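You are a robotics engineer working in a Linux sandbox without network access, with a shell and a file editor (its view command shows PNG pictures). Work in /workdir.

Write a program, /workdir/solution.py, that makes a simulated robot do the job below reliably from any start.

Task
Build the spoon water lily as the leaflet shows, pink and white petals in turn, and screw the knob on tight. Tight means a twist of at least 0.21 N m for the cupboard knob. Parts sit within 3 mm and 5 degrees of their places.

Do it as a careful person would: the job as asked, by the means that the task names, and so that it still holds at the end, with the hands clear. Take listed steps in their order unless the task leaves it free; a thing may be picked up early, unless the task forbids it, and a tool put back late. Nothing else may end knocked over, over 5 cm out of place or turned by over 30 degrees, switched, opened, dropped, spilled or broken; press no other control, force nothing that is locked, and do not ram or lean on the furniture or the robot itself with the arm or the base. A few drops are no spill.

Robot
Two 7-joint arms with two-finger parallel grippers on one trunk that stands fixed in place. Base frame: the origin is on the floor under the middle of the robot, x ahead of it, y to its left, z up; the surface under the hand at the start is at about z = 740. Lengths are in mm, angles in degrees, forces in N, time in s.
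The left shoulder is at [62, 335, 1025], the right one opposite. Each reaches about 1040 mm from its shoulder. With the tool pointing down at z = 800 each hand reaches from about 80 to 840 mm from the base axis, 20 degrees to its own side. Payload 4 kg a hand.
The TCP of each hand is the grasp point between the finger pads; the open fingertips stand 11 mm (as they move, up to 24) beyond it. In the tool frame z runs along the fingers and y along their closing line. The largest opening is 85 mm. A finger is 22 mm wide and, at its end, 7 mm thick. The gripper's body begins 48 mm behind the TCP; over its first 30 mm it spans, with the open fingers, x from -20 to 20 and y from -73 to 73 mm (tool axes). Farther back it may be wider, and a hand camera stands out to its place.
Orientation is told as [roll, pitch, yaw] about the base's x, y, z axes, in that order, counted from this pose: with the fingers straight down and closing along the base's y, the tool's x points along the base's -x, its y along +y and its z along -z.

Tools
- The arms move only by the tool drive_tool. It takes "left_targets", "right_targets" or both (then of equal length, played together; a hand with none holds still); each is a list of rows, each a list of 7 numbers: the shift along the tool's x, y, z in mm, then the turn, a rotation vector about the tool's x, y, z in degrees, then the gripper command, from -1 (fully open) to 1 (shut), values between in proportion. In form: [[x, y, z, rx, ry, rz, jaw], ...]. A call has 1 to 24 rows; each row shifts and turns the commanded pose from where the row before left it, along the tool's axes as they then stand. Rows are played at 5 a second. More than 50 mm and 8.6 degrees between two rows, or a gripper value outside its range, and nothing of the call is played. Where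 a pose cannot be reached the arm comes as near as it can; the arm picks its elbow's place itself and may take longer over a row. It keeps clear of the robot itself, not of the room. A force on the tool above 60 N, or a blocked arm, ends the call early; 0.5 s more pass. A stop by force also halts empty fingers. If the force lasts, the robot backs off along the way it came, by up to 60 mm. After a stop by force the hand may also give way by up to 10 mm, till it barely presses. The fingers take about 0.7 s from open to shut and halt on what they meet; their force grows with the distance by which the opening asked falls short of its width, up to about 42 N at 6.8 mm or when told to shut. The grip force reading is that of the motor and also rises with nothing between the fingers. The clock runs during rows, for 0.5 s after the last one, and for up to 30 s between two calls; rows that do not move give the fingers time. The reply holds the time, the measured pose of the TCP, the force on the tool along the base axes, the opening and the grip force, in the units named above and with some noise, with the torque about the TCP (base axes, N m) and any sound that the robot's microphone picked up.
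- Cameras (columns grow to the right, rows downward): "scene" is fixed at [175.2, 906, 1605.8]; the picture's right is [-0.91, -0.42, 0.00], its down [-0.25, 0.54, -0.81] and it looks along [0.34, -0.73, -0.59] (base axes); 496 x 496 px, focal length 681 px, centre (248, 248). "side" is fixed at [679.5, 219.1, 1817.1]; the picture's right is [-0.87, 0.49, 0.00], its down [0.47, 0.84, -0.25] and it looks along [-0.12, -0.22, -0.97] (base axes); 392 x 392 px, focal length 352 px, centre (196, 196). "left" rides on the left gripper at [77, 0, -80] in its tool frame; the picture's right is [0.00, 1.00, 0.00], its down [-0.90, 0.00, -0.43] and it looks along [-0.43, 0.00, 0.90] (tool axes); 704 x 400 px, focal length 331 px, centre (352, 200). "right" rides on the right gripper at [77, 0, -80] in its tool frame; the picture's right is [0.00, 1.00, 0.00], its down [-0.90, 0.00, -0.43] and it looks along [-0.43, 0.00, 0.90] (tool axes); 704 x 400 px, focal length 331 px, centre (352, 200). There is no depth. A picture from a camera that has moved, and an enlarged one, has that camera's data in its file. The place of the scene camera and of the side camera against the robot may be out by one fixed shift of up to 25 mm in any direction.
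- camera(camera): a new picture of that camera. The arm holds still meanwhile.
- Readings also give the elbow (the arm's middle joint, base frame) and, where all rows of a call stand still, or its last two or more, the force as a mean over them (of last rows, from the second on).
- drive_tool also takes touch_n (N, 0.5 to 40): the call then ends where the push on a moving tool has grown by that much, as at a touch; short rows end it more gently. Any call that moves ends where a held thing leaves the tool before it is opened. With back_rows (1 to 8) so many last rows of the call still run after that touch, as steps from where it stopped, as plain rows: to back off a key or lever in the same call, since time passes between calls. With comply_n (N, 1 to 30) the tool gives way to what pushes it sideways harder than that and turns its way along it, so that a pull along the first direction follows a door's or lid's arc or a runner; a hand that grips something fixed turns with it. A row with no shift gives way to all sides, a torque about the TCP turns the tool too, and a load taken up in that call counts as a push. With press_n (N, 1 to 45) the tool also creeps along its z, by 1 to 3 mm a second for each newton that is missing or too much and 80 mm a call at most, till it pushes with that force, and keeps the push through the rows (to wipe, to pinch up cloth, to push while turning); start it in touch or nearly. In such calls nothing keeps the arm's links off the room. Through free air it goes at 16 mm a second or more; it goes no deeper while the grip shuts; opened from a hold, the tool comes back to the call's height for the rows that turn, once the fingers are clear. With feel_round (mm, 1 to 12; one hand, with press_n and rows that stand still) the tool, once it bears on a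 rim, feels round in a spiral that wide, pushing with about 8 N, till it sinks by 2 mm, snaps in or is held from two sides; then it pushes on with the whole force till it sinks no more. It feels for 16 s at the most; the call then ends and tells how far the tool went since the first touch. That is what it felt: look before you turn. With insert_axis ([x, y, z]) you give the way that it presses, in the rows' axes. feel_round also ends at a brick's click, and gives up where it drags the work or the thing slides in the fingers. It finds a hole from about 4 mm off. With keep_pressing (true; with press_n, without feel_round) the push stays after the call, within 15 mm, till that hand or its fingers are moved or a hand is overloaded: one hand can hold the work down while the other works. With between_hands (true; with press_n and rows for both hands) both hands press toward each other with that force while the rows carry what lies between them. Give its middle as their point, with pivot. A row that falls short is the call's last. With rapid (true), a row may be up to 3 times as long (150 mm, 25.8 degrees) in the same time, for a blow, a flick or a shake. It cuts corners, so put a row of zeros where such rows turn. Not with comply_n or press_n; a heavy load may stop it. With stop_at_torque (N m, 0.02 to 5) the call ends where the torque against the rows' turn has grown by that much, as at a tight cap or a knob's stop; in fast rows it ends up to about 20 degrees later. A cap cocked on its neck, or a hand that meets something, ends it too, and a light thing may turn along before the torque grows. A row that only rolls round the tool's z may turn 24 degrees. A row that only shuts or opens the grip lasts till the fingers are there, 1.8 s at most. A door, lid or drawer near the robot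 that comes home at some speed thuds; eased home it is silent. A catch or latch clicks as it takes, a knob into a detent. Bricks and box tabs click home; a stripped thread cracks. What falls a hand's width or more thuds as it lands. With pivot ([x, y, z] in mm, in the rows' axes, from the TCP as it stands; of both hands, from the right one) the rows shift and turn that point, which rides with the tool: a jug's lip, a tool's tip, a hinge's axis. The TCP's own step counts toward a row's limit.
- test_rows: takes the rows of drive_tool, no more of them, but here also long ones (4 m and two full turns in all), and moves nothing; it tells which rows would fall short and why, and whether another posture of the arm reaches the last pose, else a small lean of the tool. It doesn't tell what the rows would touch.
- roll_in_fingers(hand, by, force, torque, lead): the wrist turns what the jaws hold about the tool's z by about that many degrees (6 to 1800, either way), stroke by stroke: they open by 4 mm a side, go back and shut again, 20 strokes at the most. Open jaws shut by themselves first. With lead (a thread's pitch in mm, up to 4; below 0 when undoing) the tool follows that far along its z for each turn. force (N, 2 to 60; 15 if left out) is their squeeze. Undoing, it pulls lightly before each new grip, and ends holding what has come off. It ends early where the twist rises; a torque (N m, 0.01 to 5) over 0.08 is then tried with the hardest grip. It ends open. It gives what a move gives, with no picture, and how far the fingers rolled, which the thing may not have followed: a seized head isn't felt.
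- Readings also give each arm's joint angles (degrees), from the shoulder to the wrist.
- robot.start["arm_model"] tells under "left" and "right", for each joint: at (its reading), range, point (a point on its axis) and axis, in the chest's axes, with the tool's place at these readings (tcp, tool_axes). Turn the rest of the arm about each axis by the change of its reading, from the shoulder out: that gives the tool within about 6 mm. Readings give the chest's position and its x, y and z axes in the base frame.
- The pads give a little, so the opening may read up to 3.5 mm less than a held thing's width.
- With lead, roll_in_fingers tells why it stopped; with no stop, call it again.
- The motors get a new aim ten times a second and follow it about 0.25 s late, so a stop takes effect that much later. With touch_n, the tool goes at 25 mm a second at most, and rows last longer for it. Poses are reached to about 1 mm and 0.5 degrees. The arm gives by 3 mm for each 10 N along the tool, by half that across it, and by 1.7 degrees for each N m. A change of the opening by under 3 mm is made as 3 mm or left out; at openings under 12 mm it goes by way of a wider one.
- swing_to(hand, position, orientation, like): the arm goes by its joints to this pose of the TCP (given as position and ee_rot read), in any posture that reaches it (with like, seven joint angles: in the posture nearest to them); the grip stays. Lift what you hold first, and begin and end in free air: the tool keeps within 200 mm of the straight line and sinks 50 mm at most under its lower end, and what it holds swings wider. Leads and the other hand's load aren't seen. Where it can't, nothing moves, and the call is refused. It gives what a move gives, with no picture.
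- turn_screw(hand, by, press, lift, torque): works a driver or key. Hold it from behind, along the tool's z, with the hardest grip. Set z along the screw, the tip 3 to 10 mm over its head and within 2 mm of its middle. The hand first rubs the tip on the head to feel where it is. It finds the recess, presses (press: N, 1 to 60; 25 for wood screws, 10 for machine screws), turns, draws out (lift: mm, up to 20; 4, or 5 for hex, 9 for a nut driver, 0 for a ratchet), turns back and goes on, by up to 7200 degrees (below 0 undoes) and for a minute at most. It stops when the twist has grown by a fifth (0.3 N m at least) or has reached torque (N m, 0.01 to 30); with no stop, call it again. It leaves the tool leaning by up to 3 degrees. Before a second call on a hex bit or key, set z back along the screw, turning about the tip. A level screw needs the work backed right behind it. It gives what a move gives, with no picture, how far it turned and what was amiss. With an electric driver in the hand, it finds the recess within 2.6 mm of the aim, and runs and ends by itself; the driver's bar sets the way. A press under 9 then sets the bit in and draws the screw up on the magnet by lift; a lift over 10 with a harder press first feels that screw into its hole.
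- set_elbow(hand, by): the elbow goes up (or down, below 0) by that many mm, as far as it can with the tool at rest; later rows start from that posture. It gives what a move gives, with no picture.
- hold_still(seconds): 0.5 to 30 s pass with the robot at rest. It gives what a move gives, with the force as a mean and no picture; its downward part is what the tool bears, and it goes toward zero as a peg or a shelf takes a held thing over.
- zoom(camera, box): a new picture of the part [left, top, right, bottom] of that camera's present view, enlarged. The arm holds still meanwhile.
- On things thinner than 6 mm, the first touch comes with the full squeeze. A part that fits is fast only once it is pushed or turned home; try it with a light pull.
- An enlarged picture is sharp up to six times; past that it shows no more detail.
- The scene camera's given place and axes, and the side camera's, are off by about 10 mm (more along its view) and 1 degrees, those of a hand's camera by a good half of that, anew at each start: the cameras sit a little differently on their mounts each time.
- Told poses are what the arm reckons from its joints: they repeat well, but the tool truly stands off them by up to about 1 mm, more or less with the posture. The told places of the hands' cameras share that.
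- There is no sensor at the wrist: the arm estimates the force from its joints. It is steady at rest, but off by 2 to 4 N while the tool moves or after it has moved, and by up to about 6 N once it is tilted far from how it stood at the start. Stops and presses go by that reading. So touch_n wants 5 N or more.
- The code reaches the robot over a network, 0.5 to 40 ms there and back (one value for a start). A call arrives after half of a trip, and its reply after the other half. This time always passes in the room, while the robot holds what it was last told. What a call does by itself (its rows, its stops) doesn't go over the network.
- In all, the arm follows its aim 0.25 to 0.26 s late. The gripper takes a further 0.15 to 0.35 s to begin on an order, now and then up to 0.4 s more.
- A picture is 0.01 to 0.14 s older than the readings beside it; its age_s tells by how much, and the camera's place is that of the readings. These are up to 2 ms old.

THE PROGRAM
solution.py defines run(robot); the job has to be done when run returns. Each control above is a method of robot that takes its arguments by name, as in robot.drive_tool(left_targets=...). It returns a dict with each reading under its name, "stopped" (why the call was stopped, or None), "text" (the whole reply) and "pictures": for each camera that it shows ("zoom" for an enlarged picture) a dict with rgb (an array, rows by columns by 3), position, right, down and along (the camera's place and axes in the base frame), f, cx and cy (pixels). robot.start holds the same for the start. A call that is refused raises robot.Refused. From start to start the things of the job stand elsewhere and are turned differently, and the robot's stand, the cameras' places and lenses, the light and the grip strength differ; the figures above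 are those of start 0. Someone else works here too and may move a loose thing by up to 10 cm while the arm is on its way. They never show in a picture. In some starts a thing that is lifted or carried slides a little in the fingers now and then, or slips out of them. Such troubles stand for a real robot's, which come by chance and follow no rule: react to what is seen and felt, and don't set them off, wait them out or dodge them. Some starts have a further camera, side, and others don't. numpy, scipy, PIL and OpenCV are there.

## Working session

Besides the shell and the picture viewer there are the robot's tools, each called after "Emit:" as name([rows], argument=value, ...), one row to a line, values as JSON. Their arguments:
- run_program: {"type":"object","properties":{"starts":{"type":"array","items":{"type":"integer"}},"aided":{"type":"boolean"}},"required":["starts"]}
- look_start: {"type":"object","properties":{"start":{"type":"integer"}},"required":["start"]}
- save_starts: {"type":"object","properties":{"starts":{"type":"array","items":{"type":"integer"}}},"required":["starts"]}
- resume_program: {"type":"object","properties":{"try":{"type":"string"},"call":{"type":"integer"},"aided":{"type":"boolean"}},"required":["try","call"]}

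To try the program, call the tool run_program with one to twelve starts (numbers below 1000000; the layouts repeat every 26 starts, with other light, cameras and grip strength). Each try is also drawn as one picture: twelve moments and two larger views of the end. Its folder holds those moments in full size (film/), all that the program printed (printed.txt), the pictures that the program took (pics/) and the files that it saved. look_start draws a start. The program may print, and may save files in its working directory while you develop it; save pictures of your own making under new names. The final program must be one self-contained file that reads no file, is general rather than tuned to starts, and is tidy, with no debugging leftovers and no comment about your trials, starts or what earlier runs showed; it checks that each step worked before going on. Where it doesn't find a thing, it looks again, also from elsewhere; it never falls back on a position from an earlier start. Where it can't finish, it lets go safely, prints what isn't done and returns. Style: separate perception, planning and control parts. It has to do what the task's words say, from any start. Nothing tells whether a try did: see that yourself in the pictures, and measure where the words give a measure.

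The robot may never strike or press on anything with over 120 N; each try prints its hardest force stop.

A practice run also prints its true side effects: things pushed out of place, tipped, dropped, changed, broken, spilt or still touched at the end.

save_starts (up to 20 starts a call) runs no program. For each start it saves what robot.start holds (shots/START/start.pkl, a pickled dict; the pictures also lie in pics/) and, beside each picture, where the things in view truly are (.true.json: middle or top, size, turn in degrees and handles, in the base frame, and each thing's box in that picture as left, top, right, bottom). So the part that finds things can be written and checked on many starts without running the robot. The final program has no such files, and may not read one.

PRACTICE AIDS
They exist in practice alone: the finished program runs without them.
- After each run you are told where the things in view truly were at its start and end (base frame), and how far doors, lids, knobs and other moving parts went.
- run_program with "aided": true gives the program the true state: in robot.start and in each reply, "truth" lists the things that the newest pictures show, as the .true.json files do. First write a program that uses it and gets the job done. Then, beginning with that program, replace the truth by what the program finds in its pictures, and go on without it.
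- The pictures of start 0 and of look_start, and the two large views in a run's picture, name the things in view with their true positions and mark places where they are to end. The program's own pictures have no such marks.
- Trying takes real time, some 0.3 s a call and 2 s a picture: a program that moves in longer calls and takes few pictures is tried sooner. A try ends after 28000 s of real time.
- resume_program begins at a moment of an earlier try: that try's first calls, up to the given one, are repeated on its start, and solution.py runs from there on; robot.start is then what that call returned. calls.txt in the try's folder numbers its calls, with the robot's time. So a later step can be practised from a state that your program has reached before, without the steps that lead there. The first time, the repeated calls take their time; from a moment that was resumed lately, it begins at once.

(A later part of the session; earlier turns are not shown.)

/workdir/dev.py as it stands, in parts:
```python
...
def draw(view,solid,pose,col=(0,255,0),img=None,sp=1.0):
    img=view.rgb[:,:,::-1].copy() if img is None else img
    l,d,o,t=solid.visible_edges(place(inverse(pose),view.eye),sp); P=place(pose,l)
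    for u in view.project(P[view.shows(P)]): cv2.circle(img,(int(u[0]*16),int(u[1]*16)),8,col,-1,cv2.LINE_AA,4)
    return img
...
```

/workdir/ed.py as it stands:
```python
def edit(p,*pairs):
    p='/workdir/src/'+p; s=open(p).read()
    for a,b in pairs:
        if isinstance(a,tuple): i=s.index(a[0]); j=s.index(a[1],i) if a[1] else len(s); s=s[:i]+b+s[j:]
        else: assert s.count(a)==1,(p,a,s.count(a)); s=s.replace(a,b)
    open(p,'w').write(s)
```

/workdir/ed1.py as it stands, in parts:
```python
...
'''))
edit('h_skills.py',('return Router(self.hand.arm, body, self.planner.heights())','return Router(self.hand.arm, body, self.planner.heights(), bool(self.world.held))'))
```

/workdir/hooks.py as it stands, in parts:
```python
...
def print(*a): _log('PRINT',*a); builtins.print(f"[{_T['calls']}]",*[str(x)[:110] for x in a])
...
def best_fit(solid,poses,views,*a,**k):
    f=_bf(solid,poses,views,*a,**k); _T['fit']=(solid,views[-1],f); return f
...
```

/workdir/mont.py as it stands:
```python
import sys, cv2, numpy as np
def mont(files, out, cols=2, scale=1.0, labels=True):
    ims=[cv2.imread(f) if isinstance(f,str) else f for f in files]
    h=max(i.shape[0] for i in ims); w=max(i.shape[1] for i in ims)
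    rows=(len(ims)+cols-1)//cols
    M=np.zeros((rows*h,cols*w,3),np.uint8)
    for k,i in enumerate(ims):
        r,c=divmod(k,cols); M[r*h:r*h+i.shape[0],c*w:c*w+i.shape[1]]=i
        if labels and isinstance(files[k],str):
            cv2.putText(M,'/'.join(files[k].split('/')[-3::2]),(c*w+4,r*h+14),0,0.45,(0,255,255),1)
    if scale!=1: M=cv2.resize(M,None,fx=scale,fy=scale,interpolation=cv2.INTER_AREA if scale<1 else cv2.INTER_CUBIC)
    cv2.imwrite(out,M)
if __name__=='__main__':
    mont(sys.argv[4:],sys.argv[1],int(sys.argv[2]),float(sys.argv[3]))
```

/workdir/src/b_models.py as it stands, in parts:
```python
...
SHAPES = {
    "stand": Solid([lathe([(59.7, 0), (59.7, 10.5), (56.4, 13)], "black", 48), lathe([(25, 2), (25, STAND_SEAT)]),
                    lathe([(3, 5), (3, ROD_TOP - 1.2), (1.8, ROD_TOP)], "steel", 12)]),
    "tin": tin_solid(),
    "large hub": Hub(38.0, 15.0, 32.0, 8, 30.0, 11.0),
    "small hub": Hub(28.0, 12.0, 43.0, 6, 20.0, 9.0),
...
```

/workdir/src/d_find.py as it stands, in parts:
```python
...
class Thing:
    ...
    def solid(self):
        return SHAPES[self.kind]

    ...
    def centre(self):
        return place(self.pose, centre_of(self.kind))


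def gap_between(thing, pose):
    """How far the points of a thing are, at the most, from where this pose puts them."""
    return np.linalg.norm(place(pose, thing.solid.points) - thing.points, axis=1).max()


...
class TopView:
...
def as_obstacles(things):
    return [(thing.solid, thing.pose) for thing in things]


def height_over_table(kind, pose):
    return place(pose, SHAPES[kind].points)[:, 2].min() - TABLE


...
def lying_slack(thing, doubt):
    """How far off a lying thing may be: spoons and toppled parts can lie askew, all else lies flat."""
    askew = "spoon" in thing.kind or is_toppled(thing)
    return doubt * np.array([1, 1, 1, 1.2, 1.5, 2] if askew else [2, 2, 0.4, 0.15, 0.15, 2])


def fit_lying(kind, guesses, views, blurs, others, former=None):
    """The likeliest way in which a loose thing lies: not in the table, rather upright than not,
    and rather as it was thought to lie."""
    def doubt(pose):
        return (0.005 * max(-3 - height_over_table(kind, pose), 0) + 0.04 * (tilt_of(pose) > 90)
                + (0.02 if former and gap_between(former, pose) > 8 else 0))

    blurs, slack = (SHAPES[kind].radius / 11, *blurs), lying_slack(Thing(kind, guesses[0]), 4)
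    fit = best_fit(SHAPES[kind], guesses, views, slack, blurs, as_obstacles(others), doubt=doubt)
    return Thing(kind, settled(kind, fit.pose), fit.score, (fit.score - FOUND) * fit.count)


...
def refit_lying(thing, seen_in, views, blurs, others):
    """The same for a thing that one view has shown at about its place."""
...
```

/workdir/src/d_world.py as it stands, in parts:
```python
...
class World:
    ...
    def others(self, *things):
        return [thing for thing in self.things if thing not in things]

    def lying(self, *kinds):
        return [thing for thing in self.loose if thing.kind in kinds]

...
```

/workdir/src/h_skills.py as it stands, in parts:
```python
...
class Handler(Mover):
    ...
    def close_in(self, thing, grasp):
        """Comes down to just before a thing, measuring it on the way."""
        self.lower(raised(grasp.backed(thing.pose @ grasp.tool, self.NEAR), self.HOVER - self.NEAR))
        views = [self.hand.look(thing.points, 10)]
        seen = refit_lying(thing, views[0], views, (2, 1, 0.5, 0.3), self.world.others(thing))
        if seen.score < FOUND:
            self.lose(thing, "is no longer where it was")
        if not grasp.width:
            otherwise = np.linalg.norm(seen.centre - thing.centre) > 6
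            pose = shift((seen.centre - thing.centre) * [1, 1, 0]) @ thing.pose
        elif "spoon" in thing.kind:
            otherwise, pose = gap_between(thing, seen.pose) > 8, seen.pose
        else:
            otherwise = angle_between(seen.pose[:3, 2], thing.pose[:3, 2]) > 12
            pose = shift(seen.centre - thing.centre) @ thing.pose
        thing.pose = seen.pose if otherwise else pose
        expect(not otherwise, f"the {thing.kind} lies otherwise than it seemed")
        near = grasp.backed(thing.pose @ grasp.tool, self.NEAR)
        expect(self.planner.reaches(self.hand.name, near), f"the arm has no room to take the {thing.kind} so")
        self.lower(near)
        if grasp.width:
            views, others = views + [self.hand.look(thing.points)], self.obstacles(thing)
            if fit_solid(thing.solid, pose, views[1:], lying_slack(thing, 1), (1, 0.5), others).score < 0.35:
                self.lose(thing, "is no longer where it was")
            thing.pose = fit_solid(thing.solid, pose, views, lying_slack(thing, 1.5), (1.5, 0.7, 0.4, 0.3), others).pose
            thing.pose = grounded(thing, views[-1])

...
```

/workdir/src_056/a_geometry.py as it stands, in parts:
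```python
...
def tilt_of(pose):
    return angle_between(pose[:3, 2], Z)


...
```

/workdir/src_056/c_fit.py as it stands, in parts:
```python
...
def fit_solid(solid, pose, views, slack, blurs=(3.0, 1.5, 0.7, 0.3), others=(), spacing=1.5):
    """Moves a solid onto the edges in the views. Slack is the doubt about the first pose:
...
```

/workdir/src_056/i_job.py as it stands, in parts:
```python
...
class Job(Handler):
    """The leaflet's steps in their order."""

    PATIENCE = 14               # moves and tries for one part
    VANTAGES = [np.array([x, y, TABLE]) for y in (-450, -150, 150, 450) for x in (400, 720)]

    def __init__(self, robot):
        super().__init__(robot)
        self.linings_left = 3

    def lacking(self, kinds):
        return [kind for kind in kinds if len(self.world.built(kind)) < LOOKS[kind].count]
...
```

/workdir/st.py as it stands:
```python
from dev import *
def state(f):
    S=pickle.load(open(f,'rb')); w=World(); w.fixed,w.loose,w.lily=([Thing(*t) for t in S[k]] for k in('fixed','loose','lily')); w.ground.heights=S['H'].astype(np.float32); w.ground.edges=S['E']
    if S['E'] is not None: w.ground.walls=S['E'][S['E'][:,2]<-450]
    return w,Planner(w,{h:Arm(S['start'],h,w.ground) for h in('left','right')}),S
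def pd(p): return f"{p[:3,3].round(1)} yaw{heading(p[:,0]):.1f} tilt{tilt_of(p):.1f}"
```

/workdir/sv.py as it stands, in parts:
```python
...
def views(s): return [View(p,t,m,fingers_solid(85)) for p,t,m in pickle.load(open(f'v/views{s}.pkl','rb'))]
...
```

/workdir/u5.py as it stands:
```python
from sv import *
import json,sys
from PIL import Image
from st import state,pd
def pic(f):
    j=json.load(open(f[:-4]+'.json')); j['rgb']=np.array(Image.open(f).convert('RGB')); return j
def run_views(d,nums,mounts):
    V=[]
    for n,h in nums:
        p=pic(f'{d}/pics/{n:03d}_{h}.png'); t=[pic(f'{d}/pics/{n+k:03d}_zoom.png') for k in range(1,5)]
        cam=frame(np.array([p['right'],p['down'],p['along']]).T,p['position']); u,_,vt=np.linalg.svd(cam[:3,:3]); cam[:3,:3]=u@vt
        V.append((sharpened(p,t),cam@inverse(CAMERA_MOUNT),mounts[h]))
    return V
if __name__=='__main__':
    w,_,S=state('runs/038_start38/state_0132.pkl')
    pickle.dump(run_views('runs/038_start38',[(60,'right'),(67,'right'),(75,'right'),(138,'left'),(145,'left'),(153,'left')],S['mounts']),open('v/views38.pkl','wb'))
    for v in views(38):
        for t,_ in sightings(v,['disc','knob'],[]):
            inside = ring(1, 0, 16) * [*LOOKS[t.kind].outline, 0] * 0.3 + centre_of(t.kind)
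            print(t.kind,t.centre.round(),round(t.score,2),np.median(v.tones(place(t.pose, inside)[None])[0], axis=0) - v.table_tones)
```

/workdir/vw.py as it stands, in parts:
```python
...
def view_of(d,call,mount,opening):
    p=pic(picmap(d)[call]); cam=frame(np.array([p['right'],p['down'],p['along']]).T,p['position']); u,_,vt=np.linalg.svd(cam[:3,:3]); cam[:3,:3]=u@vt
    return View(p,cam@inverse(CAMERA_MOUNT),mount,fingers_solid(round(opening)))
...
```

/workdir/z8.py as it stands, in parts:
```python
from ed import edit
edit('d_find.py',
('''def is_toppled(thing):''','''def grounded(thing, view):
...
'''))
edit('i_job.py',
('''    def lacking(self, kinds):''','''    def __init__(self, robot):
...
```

```bash
cd /workdir && python - <<'E'
from ed import edit
edit('d_find.py',('''    def doubt(pose):
        return (0.005 * max(-3 - height_over_table(kind, pose), 0) + 0.04 * (tilt_of(pose) > 90)
                + (0.02 if former and gap_between(former, pose) > 8 else 0))
''','''    def doubt(pose):
        anew = not former or gap_between(former, pose) > 8
        return 0.005 * max(-3 - height_over_table(kind, pose), 0) + anew * (0.02 + 0.04 * (tilt_of(pose) > 90))
'''))
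edit('h_skills.py',('''            if fit_solid(thing.solid, pose, views[1:], lying_slack(thing, 1), (1, 0.5), others).score < 0.35:
                self.lose''','''            fit = fit_solid(thing.solid, pose, views[1:], lying_slack(thing, 1), (1, 0.5), others)
            if fit.score < 0.35 and fit.count > 20:
                self.lose'''))
edit('i_job.py',('PATIENCE = 14 ','PATIENCE = 20 '))
E
grep -n "^\[6[2-9][0-9] " runs/059_start188/log.txt | cut -c1-200; sed -n 625,642p runs/059_start188/calls.txt; ls runs/059_start188/state_06*; cat dev.py | head -30
```

```text
122:[627 880s]    review +white spoon [ 539.8 -138.3  761.1] yaw135.0 tilt166.8 s0.83
123:[627 880s]    look_over [500. -99. 741.] []  cpu5
124:[627 880s] TAKE right white spoon [ 539.8 -138.3  761.1] yaw135.0 tilt166.8 pitch-135 roll-0 w10 lean58 RELAY slot 6 cost 4.6
125:[639 908s]    close_in FAIL score 0.69 n181 [ 540.1 -140.3  725.6] yaw134.6 tilt15.2
126:[639 908s] PRINT Trying again: the white spoon lies otherwise than it seemed.
127:[639 908s]    at right [ -6.  78. -17.  44. -24. 101. 135.] [ 551. -149.  798.] open 18.2
128:[640 911s] TAKE left white spoon [ 539.8 -140.4  740.2] yaw134.7 tilt14.9 pitch5 roll-0 w10 lean20 direct slot 6 cost 0.7
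129:[650 929s]    review ~white spoon d=[-3.65 -1.57 -0.56] r=[-0.1  4.1 -0.2]
130:[653 934s]    close_in FAIL score 0.79 n117 [ 539.8 -138.5  761.3] yaw135.2 tilt166.3
131:[653 934s] PRINT Trying again: the white spoon lies otherwise than it seemed.
132:[653 934s]    at left [45. 46.  0. 88.  2. 22. -2.] [ 528. -126.  813.] open 18.2
133:[654 936s] TAKE right white spoon [ 539.8 -138.5  761.3] yaw135.2 tilt166.3 pitch-135 roll-0 w10 lean59 RELAY slot 6 cost 5.6
134:[666 958s]    close_in FAIL score 0.71 n180 [ 539.8 -140.7  725.5] yaw134.8 tilt15.0
135:[666 958s] PRINT Trying again: the white spoon lies otherwise than it seemed.
136:[666 958s]    at right [ -6.  78. -17.  45. -25. 101. 136.] [ 550. -150.  799.] open 18.2
137:[667 961s] TAKE right white spoon [ 539.6 -140.7  740.2] yaw134.8 tilt14.9 pitch-5 roll-0 w10 lean10 direct slot 6 cost 1.3
138:[675 974s]    review ~white spoon d=[ 1.95 -0.43  0.49] r=[0.6 1.4 0.2]
139:[678 979s]    close_in FAIL score 0.82 n188 [ 537.6 -139.1  761.2] yaw134.9 tilt166.1
140:[678 979s] PRINT Trying again: the white spoon lies otherwise than it seemed.
141:[678 979s]    at right [30. 40. -0. 97. 17. 41. 92.] [ 524. -125.  814.] open 18.2
142:[679 981s] TAKE right white spoon [ 537.6 -139.1  761.2] yaw134.9 tilt166.1 pitch-135 roll-0 w10 lean59 RELAY slot 6 cost 6.6
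143:[693 1002s]    close_in d=[-0.09  1.05 -3.71] r=[ 1.4 -2.6  0.5] score 0.73 n449 
625 879.9 s zoom
626 879.9 s zoom
627 879.9 s zoom
628 889.0 s swing_to
629 891.6 s swing_to
630 892.8 s drive_tool
631 895.5 s swing_to
632 897.9 s swing_to
633 899.8 s swing_to
634 901.9 s swing_to
635 902.9 s hold_still
636 902.9 s camera
637 907.5 s drive_tool
638 908.5 s hold_still
639 908.5 s zoom
640 911.1 s hold_still
641 913.1 s drive_tool
642 915.5 s swing_to
runs/059_start188/state_0627.pkl
runs/059_start188/state_0639.pkl
runs/059_start188/state_0640.pkl
runs/059_start188/state_0653.pkl
runs/059_start188/state_0654.pkl
runs/059_start188/state_0666.pkl
runs/059_start188/state_0667.pkl
runs/059_start188/state_0678.pkl
runs/059_start188/state_0679.pkl
import glob,pickle
from mont import mont
exec(''.join(open(f).read() for f in sorted(glob.glob('/workdir/src/*.py'))))
np.set_printoptions(precision=2,suppress=True,linewidth=170)
def draw(view,solid,pose,col=(0,255,0),img=None,sp=1.0):
    img=view.rgb[:,:,::-1].copy() if img is None else img
    l,d,o,t=solid.visible_edges(place(inverse(pose),view.eye),sp); P=place(pose,l)
    for u in view.project(P[view.shows(P)]): cv2.circle(img,(int(u[0]*16),int(u[1]*16)),8,col,-1,cv2.LINE_AA,4)
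    return img
def start(s): return pickle.load(open(f'/workdir/shots/{s}/start.pkl','rb'))
```

```bash
cd /workdir && cat > t1.py <<'E'
from vw import *
from st import state,pd
exec(''.join(open(f).read() for f in sorted(glob.glob('/workdir/src/*.py'))))
d='runs/059_start188'
for s0,c in((627,639),(640,653),(654,666),(667,678)):
    w,pl,S=state(f'{d}/state_{s0:04d}.pkl')
    t=min(w.lying('white spoon'),key=lambda t:np.linalg.norm(t.centre[:2]-[540,-139]))
    hand='left' if s0==640 else 'right'
    v=view_of(d,c,S['mounts'][hand],18)
    seen=refit_lying(t,v,[v],(2,1,.5,.3),w.others(t))
    f=fit_solid(t.solid,t.pose,[v],lying_slack(t,4),(4,2,1,.5,.3),as_obstacles(w.others(t)))
    print(pd(t.pose),'->',pd(seen.pose),seen.score,'| former',pd(f.pose),f.score,gap_between(t,f.pose))
E
python t1.py
```

```text
[ 539.8 -138.3  761.1] yaw135.0 tilt166.8 -> [ 538.8 -139.5  740.2] yaw134.8 tilt15.1 0.6895317186003833 | former [ 541.1 -134.9  768. ] yaw145.6 tilt168.1 0.5616558179908216 9.660682423069787
[ 539.8 -140.4  740.2] yaw134.7 tilt14.9 -> [ 538.4 -138.5  761.8] yaw135.2 tilt166.0 0.7941852392730642 | former [ 540.6 -140.8  733. ] yaw135.2 tilt17.8 0.6393019162248071 11.65198610923833
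[ 539.8 -138.5  761.3] yaw135.2 tilt166.3 -> [ 537.9 -138.7  766. ] yaw134.5 tilt168.6 0.7081040235938557 | former [ 542.5 -134.4  769.9] yaw150.5 tilt164.1 0.5456957103230422 13.343596868341612
[ 539.6 -140.7  740.2] yaw134.8 tilt14.9 -> [ 536.5 -138.1  762.2] yaw135.0 tilt166.2 0.8225905872916772 | former [ 536.2 -138.9  723.9] yaw135.5 tilt14.5 0.7851822718075789 17.149066608789113
```

```bash
cd /workdir && cat > t1.py <<'E'
from vw import *
from st import state,pd
exec(''.join(open(f).read() for f in sorted(glob.glob('/workdir/src/*.py'))))
from dev import draw
d='runs/059_start188'
out=[]
for s0,c in((627,639),(654,666)):
    w,pl,S=state(f'{d}/state_{s0:04d}.pkl')
    t=min(w.lying('white spoon'),key=lambda t:np.linalg.norm(t.centre[:2]-[540,-139]))
    hand='left' if s0==640 else 'right'
    v=view_of(d,c,S['mounts'][hand],18)
    seen=refit_lying(t,v,[v],(2,1,.5,.3),w.others(t))
    for bl,sl in(((2,1,.5,.3),1.5),((2,1,.5,.3),4),((3,2,1,.5,.3),2)):
        f=fit_solid(t.solid,t.pose,[v],lying_slack(t,sl),bl,as_obstacles(w.others(t)))
        print(pd(t.pose),'->',pd(seen.pose),seen.score,'| former',pd(f.pose),f.score,gap_between(t,f.pose))
    out.append(np.hstack([draw(v,t.solid,t.pose),draw(v,t.solid,f.pose)]))
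cv2.imwrite('o.png',np.vstack(out))
E
python t1.py
```

```text
[ 539.8 -138.3  761.1] yaw135.0 tilt166.8 -> [ 538.8 -139.5  740.2] yaw134.8 tilt15.1 0.6895317186003833 | former [ 537.8 -138.8  763.9] yaw134.6 tilt167.4 0.7568809780833408 3.490658130421892
[ 539.8 -138.3  761.1] yaw135.0 tilt166.8 -> [ 538.8 -139.5  740.2] yaw134.8 tilt15.1 0.6895317186003833 | former [ 537.9 -138.3  766.2] yaw134.4 tilt168.8 0.7250555003260878 5.578710929026587
[ 539.8 -138.3  761.1] yaw135.0 tilt166.8 -> [ 538.8 -139.5  740.2] yaw134.8 tilt15.1 0.6895317186003833 | former [ 539.8 -136.3  765.7] yaw139.5 tilt169.0 0.5791417549814777 5.244034004052672
[ 539.8 -138.5  761.3] yaw135.2 tilt166.3 -> [ 537.9 -138.7  766. ] yaw134.5 tilt168.6 0.7081040235938557 | former [ 537.8 -138.8  764.7] yaw134.7 tilt167.9 0.7628721063544635 4.06971691867986
[ 539.8 -138.5  761.3] yaw135.2 tilt166.3 -> [ 537.9 -138.7  766. ] yaw134.5 tilt168.6 0.7081040235938557 | former [ 538.2 -138.1  765.5] yaw134.0 tilt168.1 0.6977467968210719 4.862873623057145
[ 539.8 -138.5  761.3] yaw135.2 tilt166.3 -> [ 537.9 -138.7  766. ] yaw134.5 tilt168.6 0.7081040235938557 | former [ 539.7 -136.4  766.3] yaw139.4 tilt169.4 0.5834819567153403 5.725513146509711
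```

View /workdir/o.png

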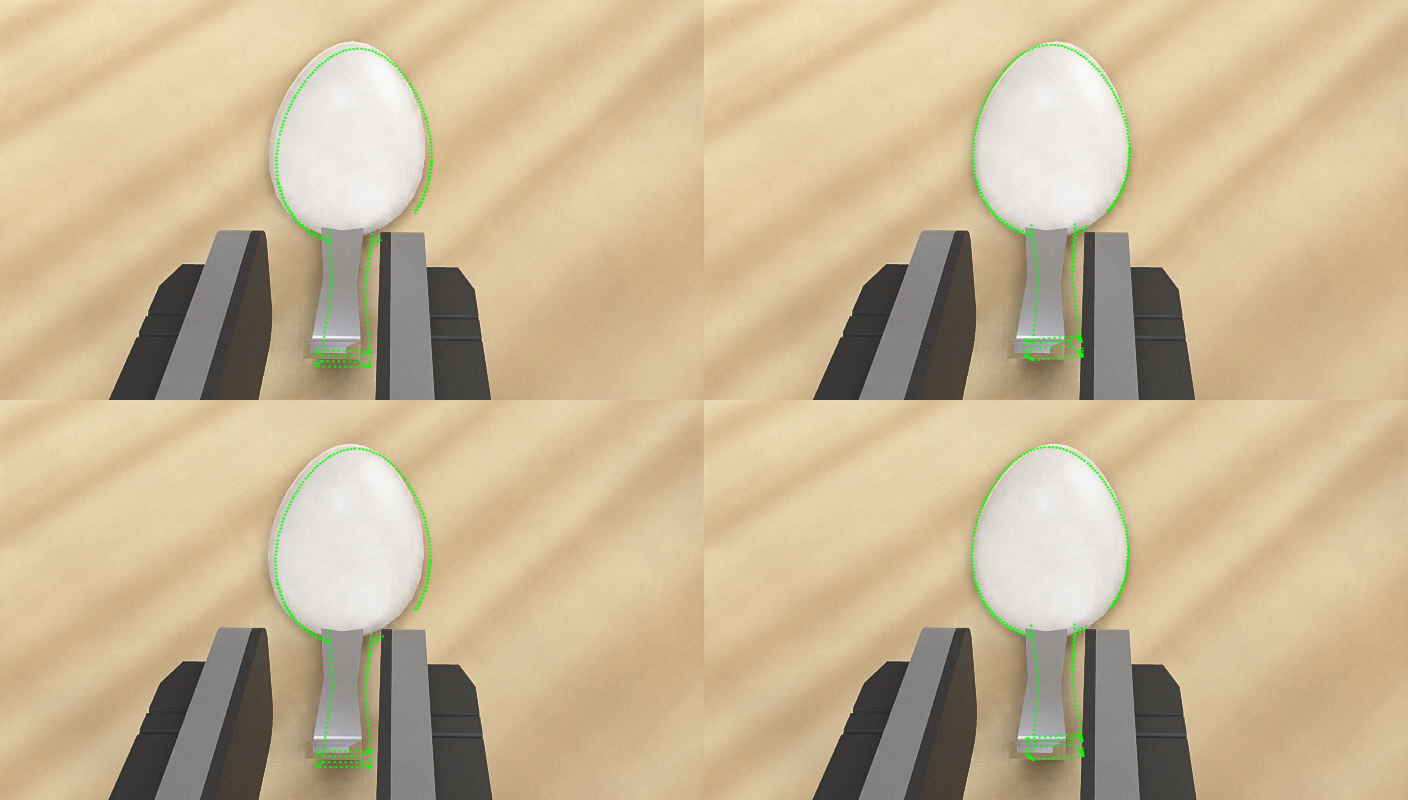

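```bash
cd /workdir && python - <<'E'
from ed import edit
edit('d_find.py',('''    blurs, slack = (SHAPES[kind].radius / 11, *blurs), lying_slack(Thing(kind, guesses[0]), 4)
    fit = best_fit(SHAPES[kind], guesses, views, slack, blurs, as_obstacles(others), doubt=doubt)
''','''    solid, slack, others = SHAPES[kind], lying_slack(Thing(kind, guesses[0]), 4), as_obstacles(others)
    fits = [best_fit(solid, guesses, views, slack, (solid.radius / 11, *blurs), others, doubt=doubt)]
    if former:
        fits.append(fit_solid(solid, former.pose, views, lying_slack(former, 1.5), blurs, others))
    fit = max(fits, key=lambda fit: fit.score - doubt(fit.pose))
'''))
E
sed -i 's/for s0,c in((627,639),(654,666)):/for s0,c in((627,639),(640,653),(654,666),(667,678)):/' t1.py; python t1.py | cut -c1-110 | uniq; python build.py hooks.py
```

```text
[ 539.8 -138.3  761.1] yaw135.0 tilt166.8 -> [ 537.8 -138.8  763.9] yaw134.6 tilt167.4 0.7568809780833408 | fo
[ 539.8 -140.4  740.2] yaw134.7 tilt14.9 -> [ 538.4 -138.5  761.8] yaw135.2 tilt166.0 0.7941852392730642 | for
[ 539.8 -138.5  761.3] yaw135.2 tilt166.3 -> [ 537.8 -138.8  764.7] yaw134.7 tilt167.9 0.7628721063544635 | fo
[ 539.6 -140.7  740.2] yaw134.8 tilt14.9 -> [ 536.5 -138.1  762.2] yaw135.0 tilt166.2 0.8225905872916772 | for
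```

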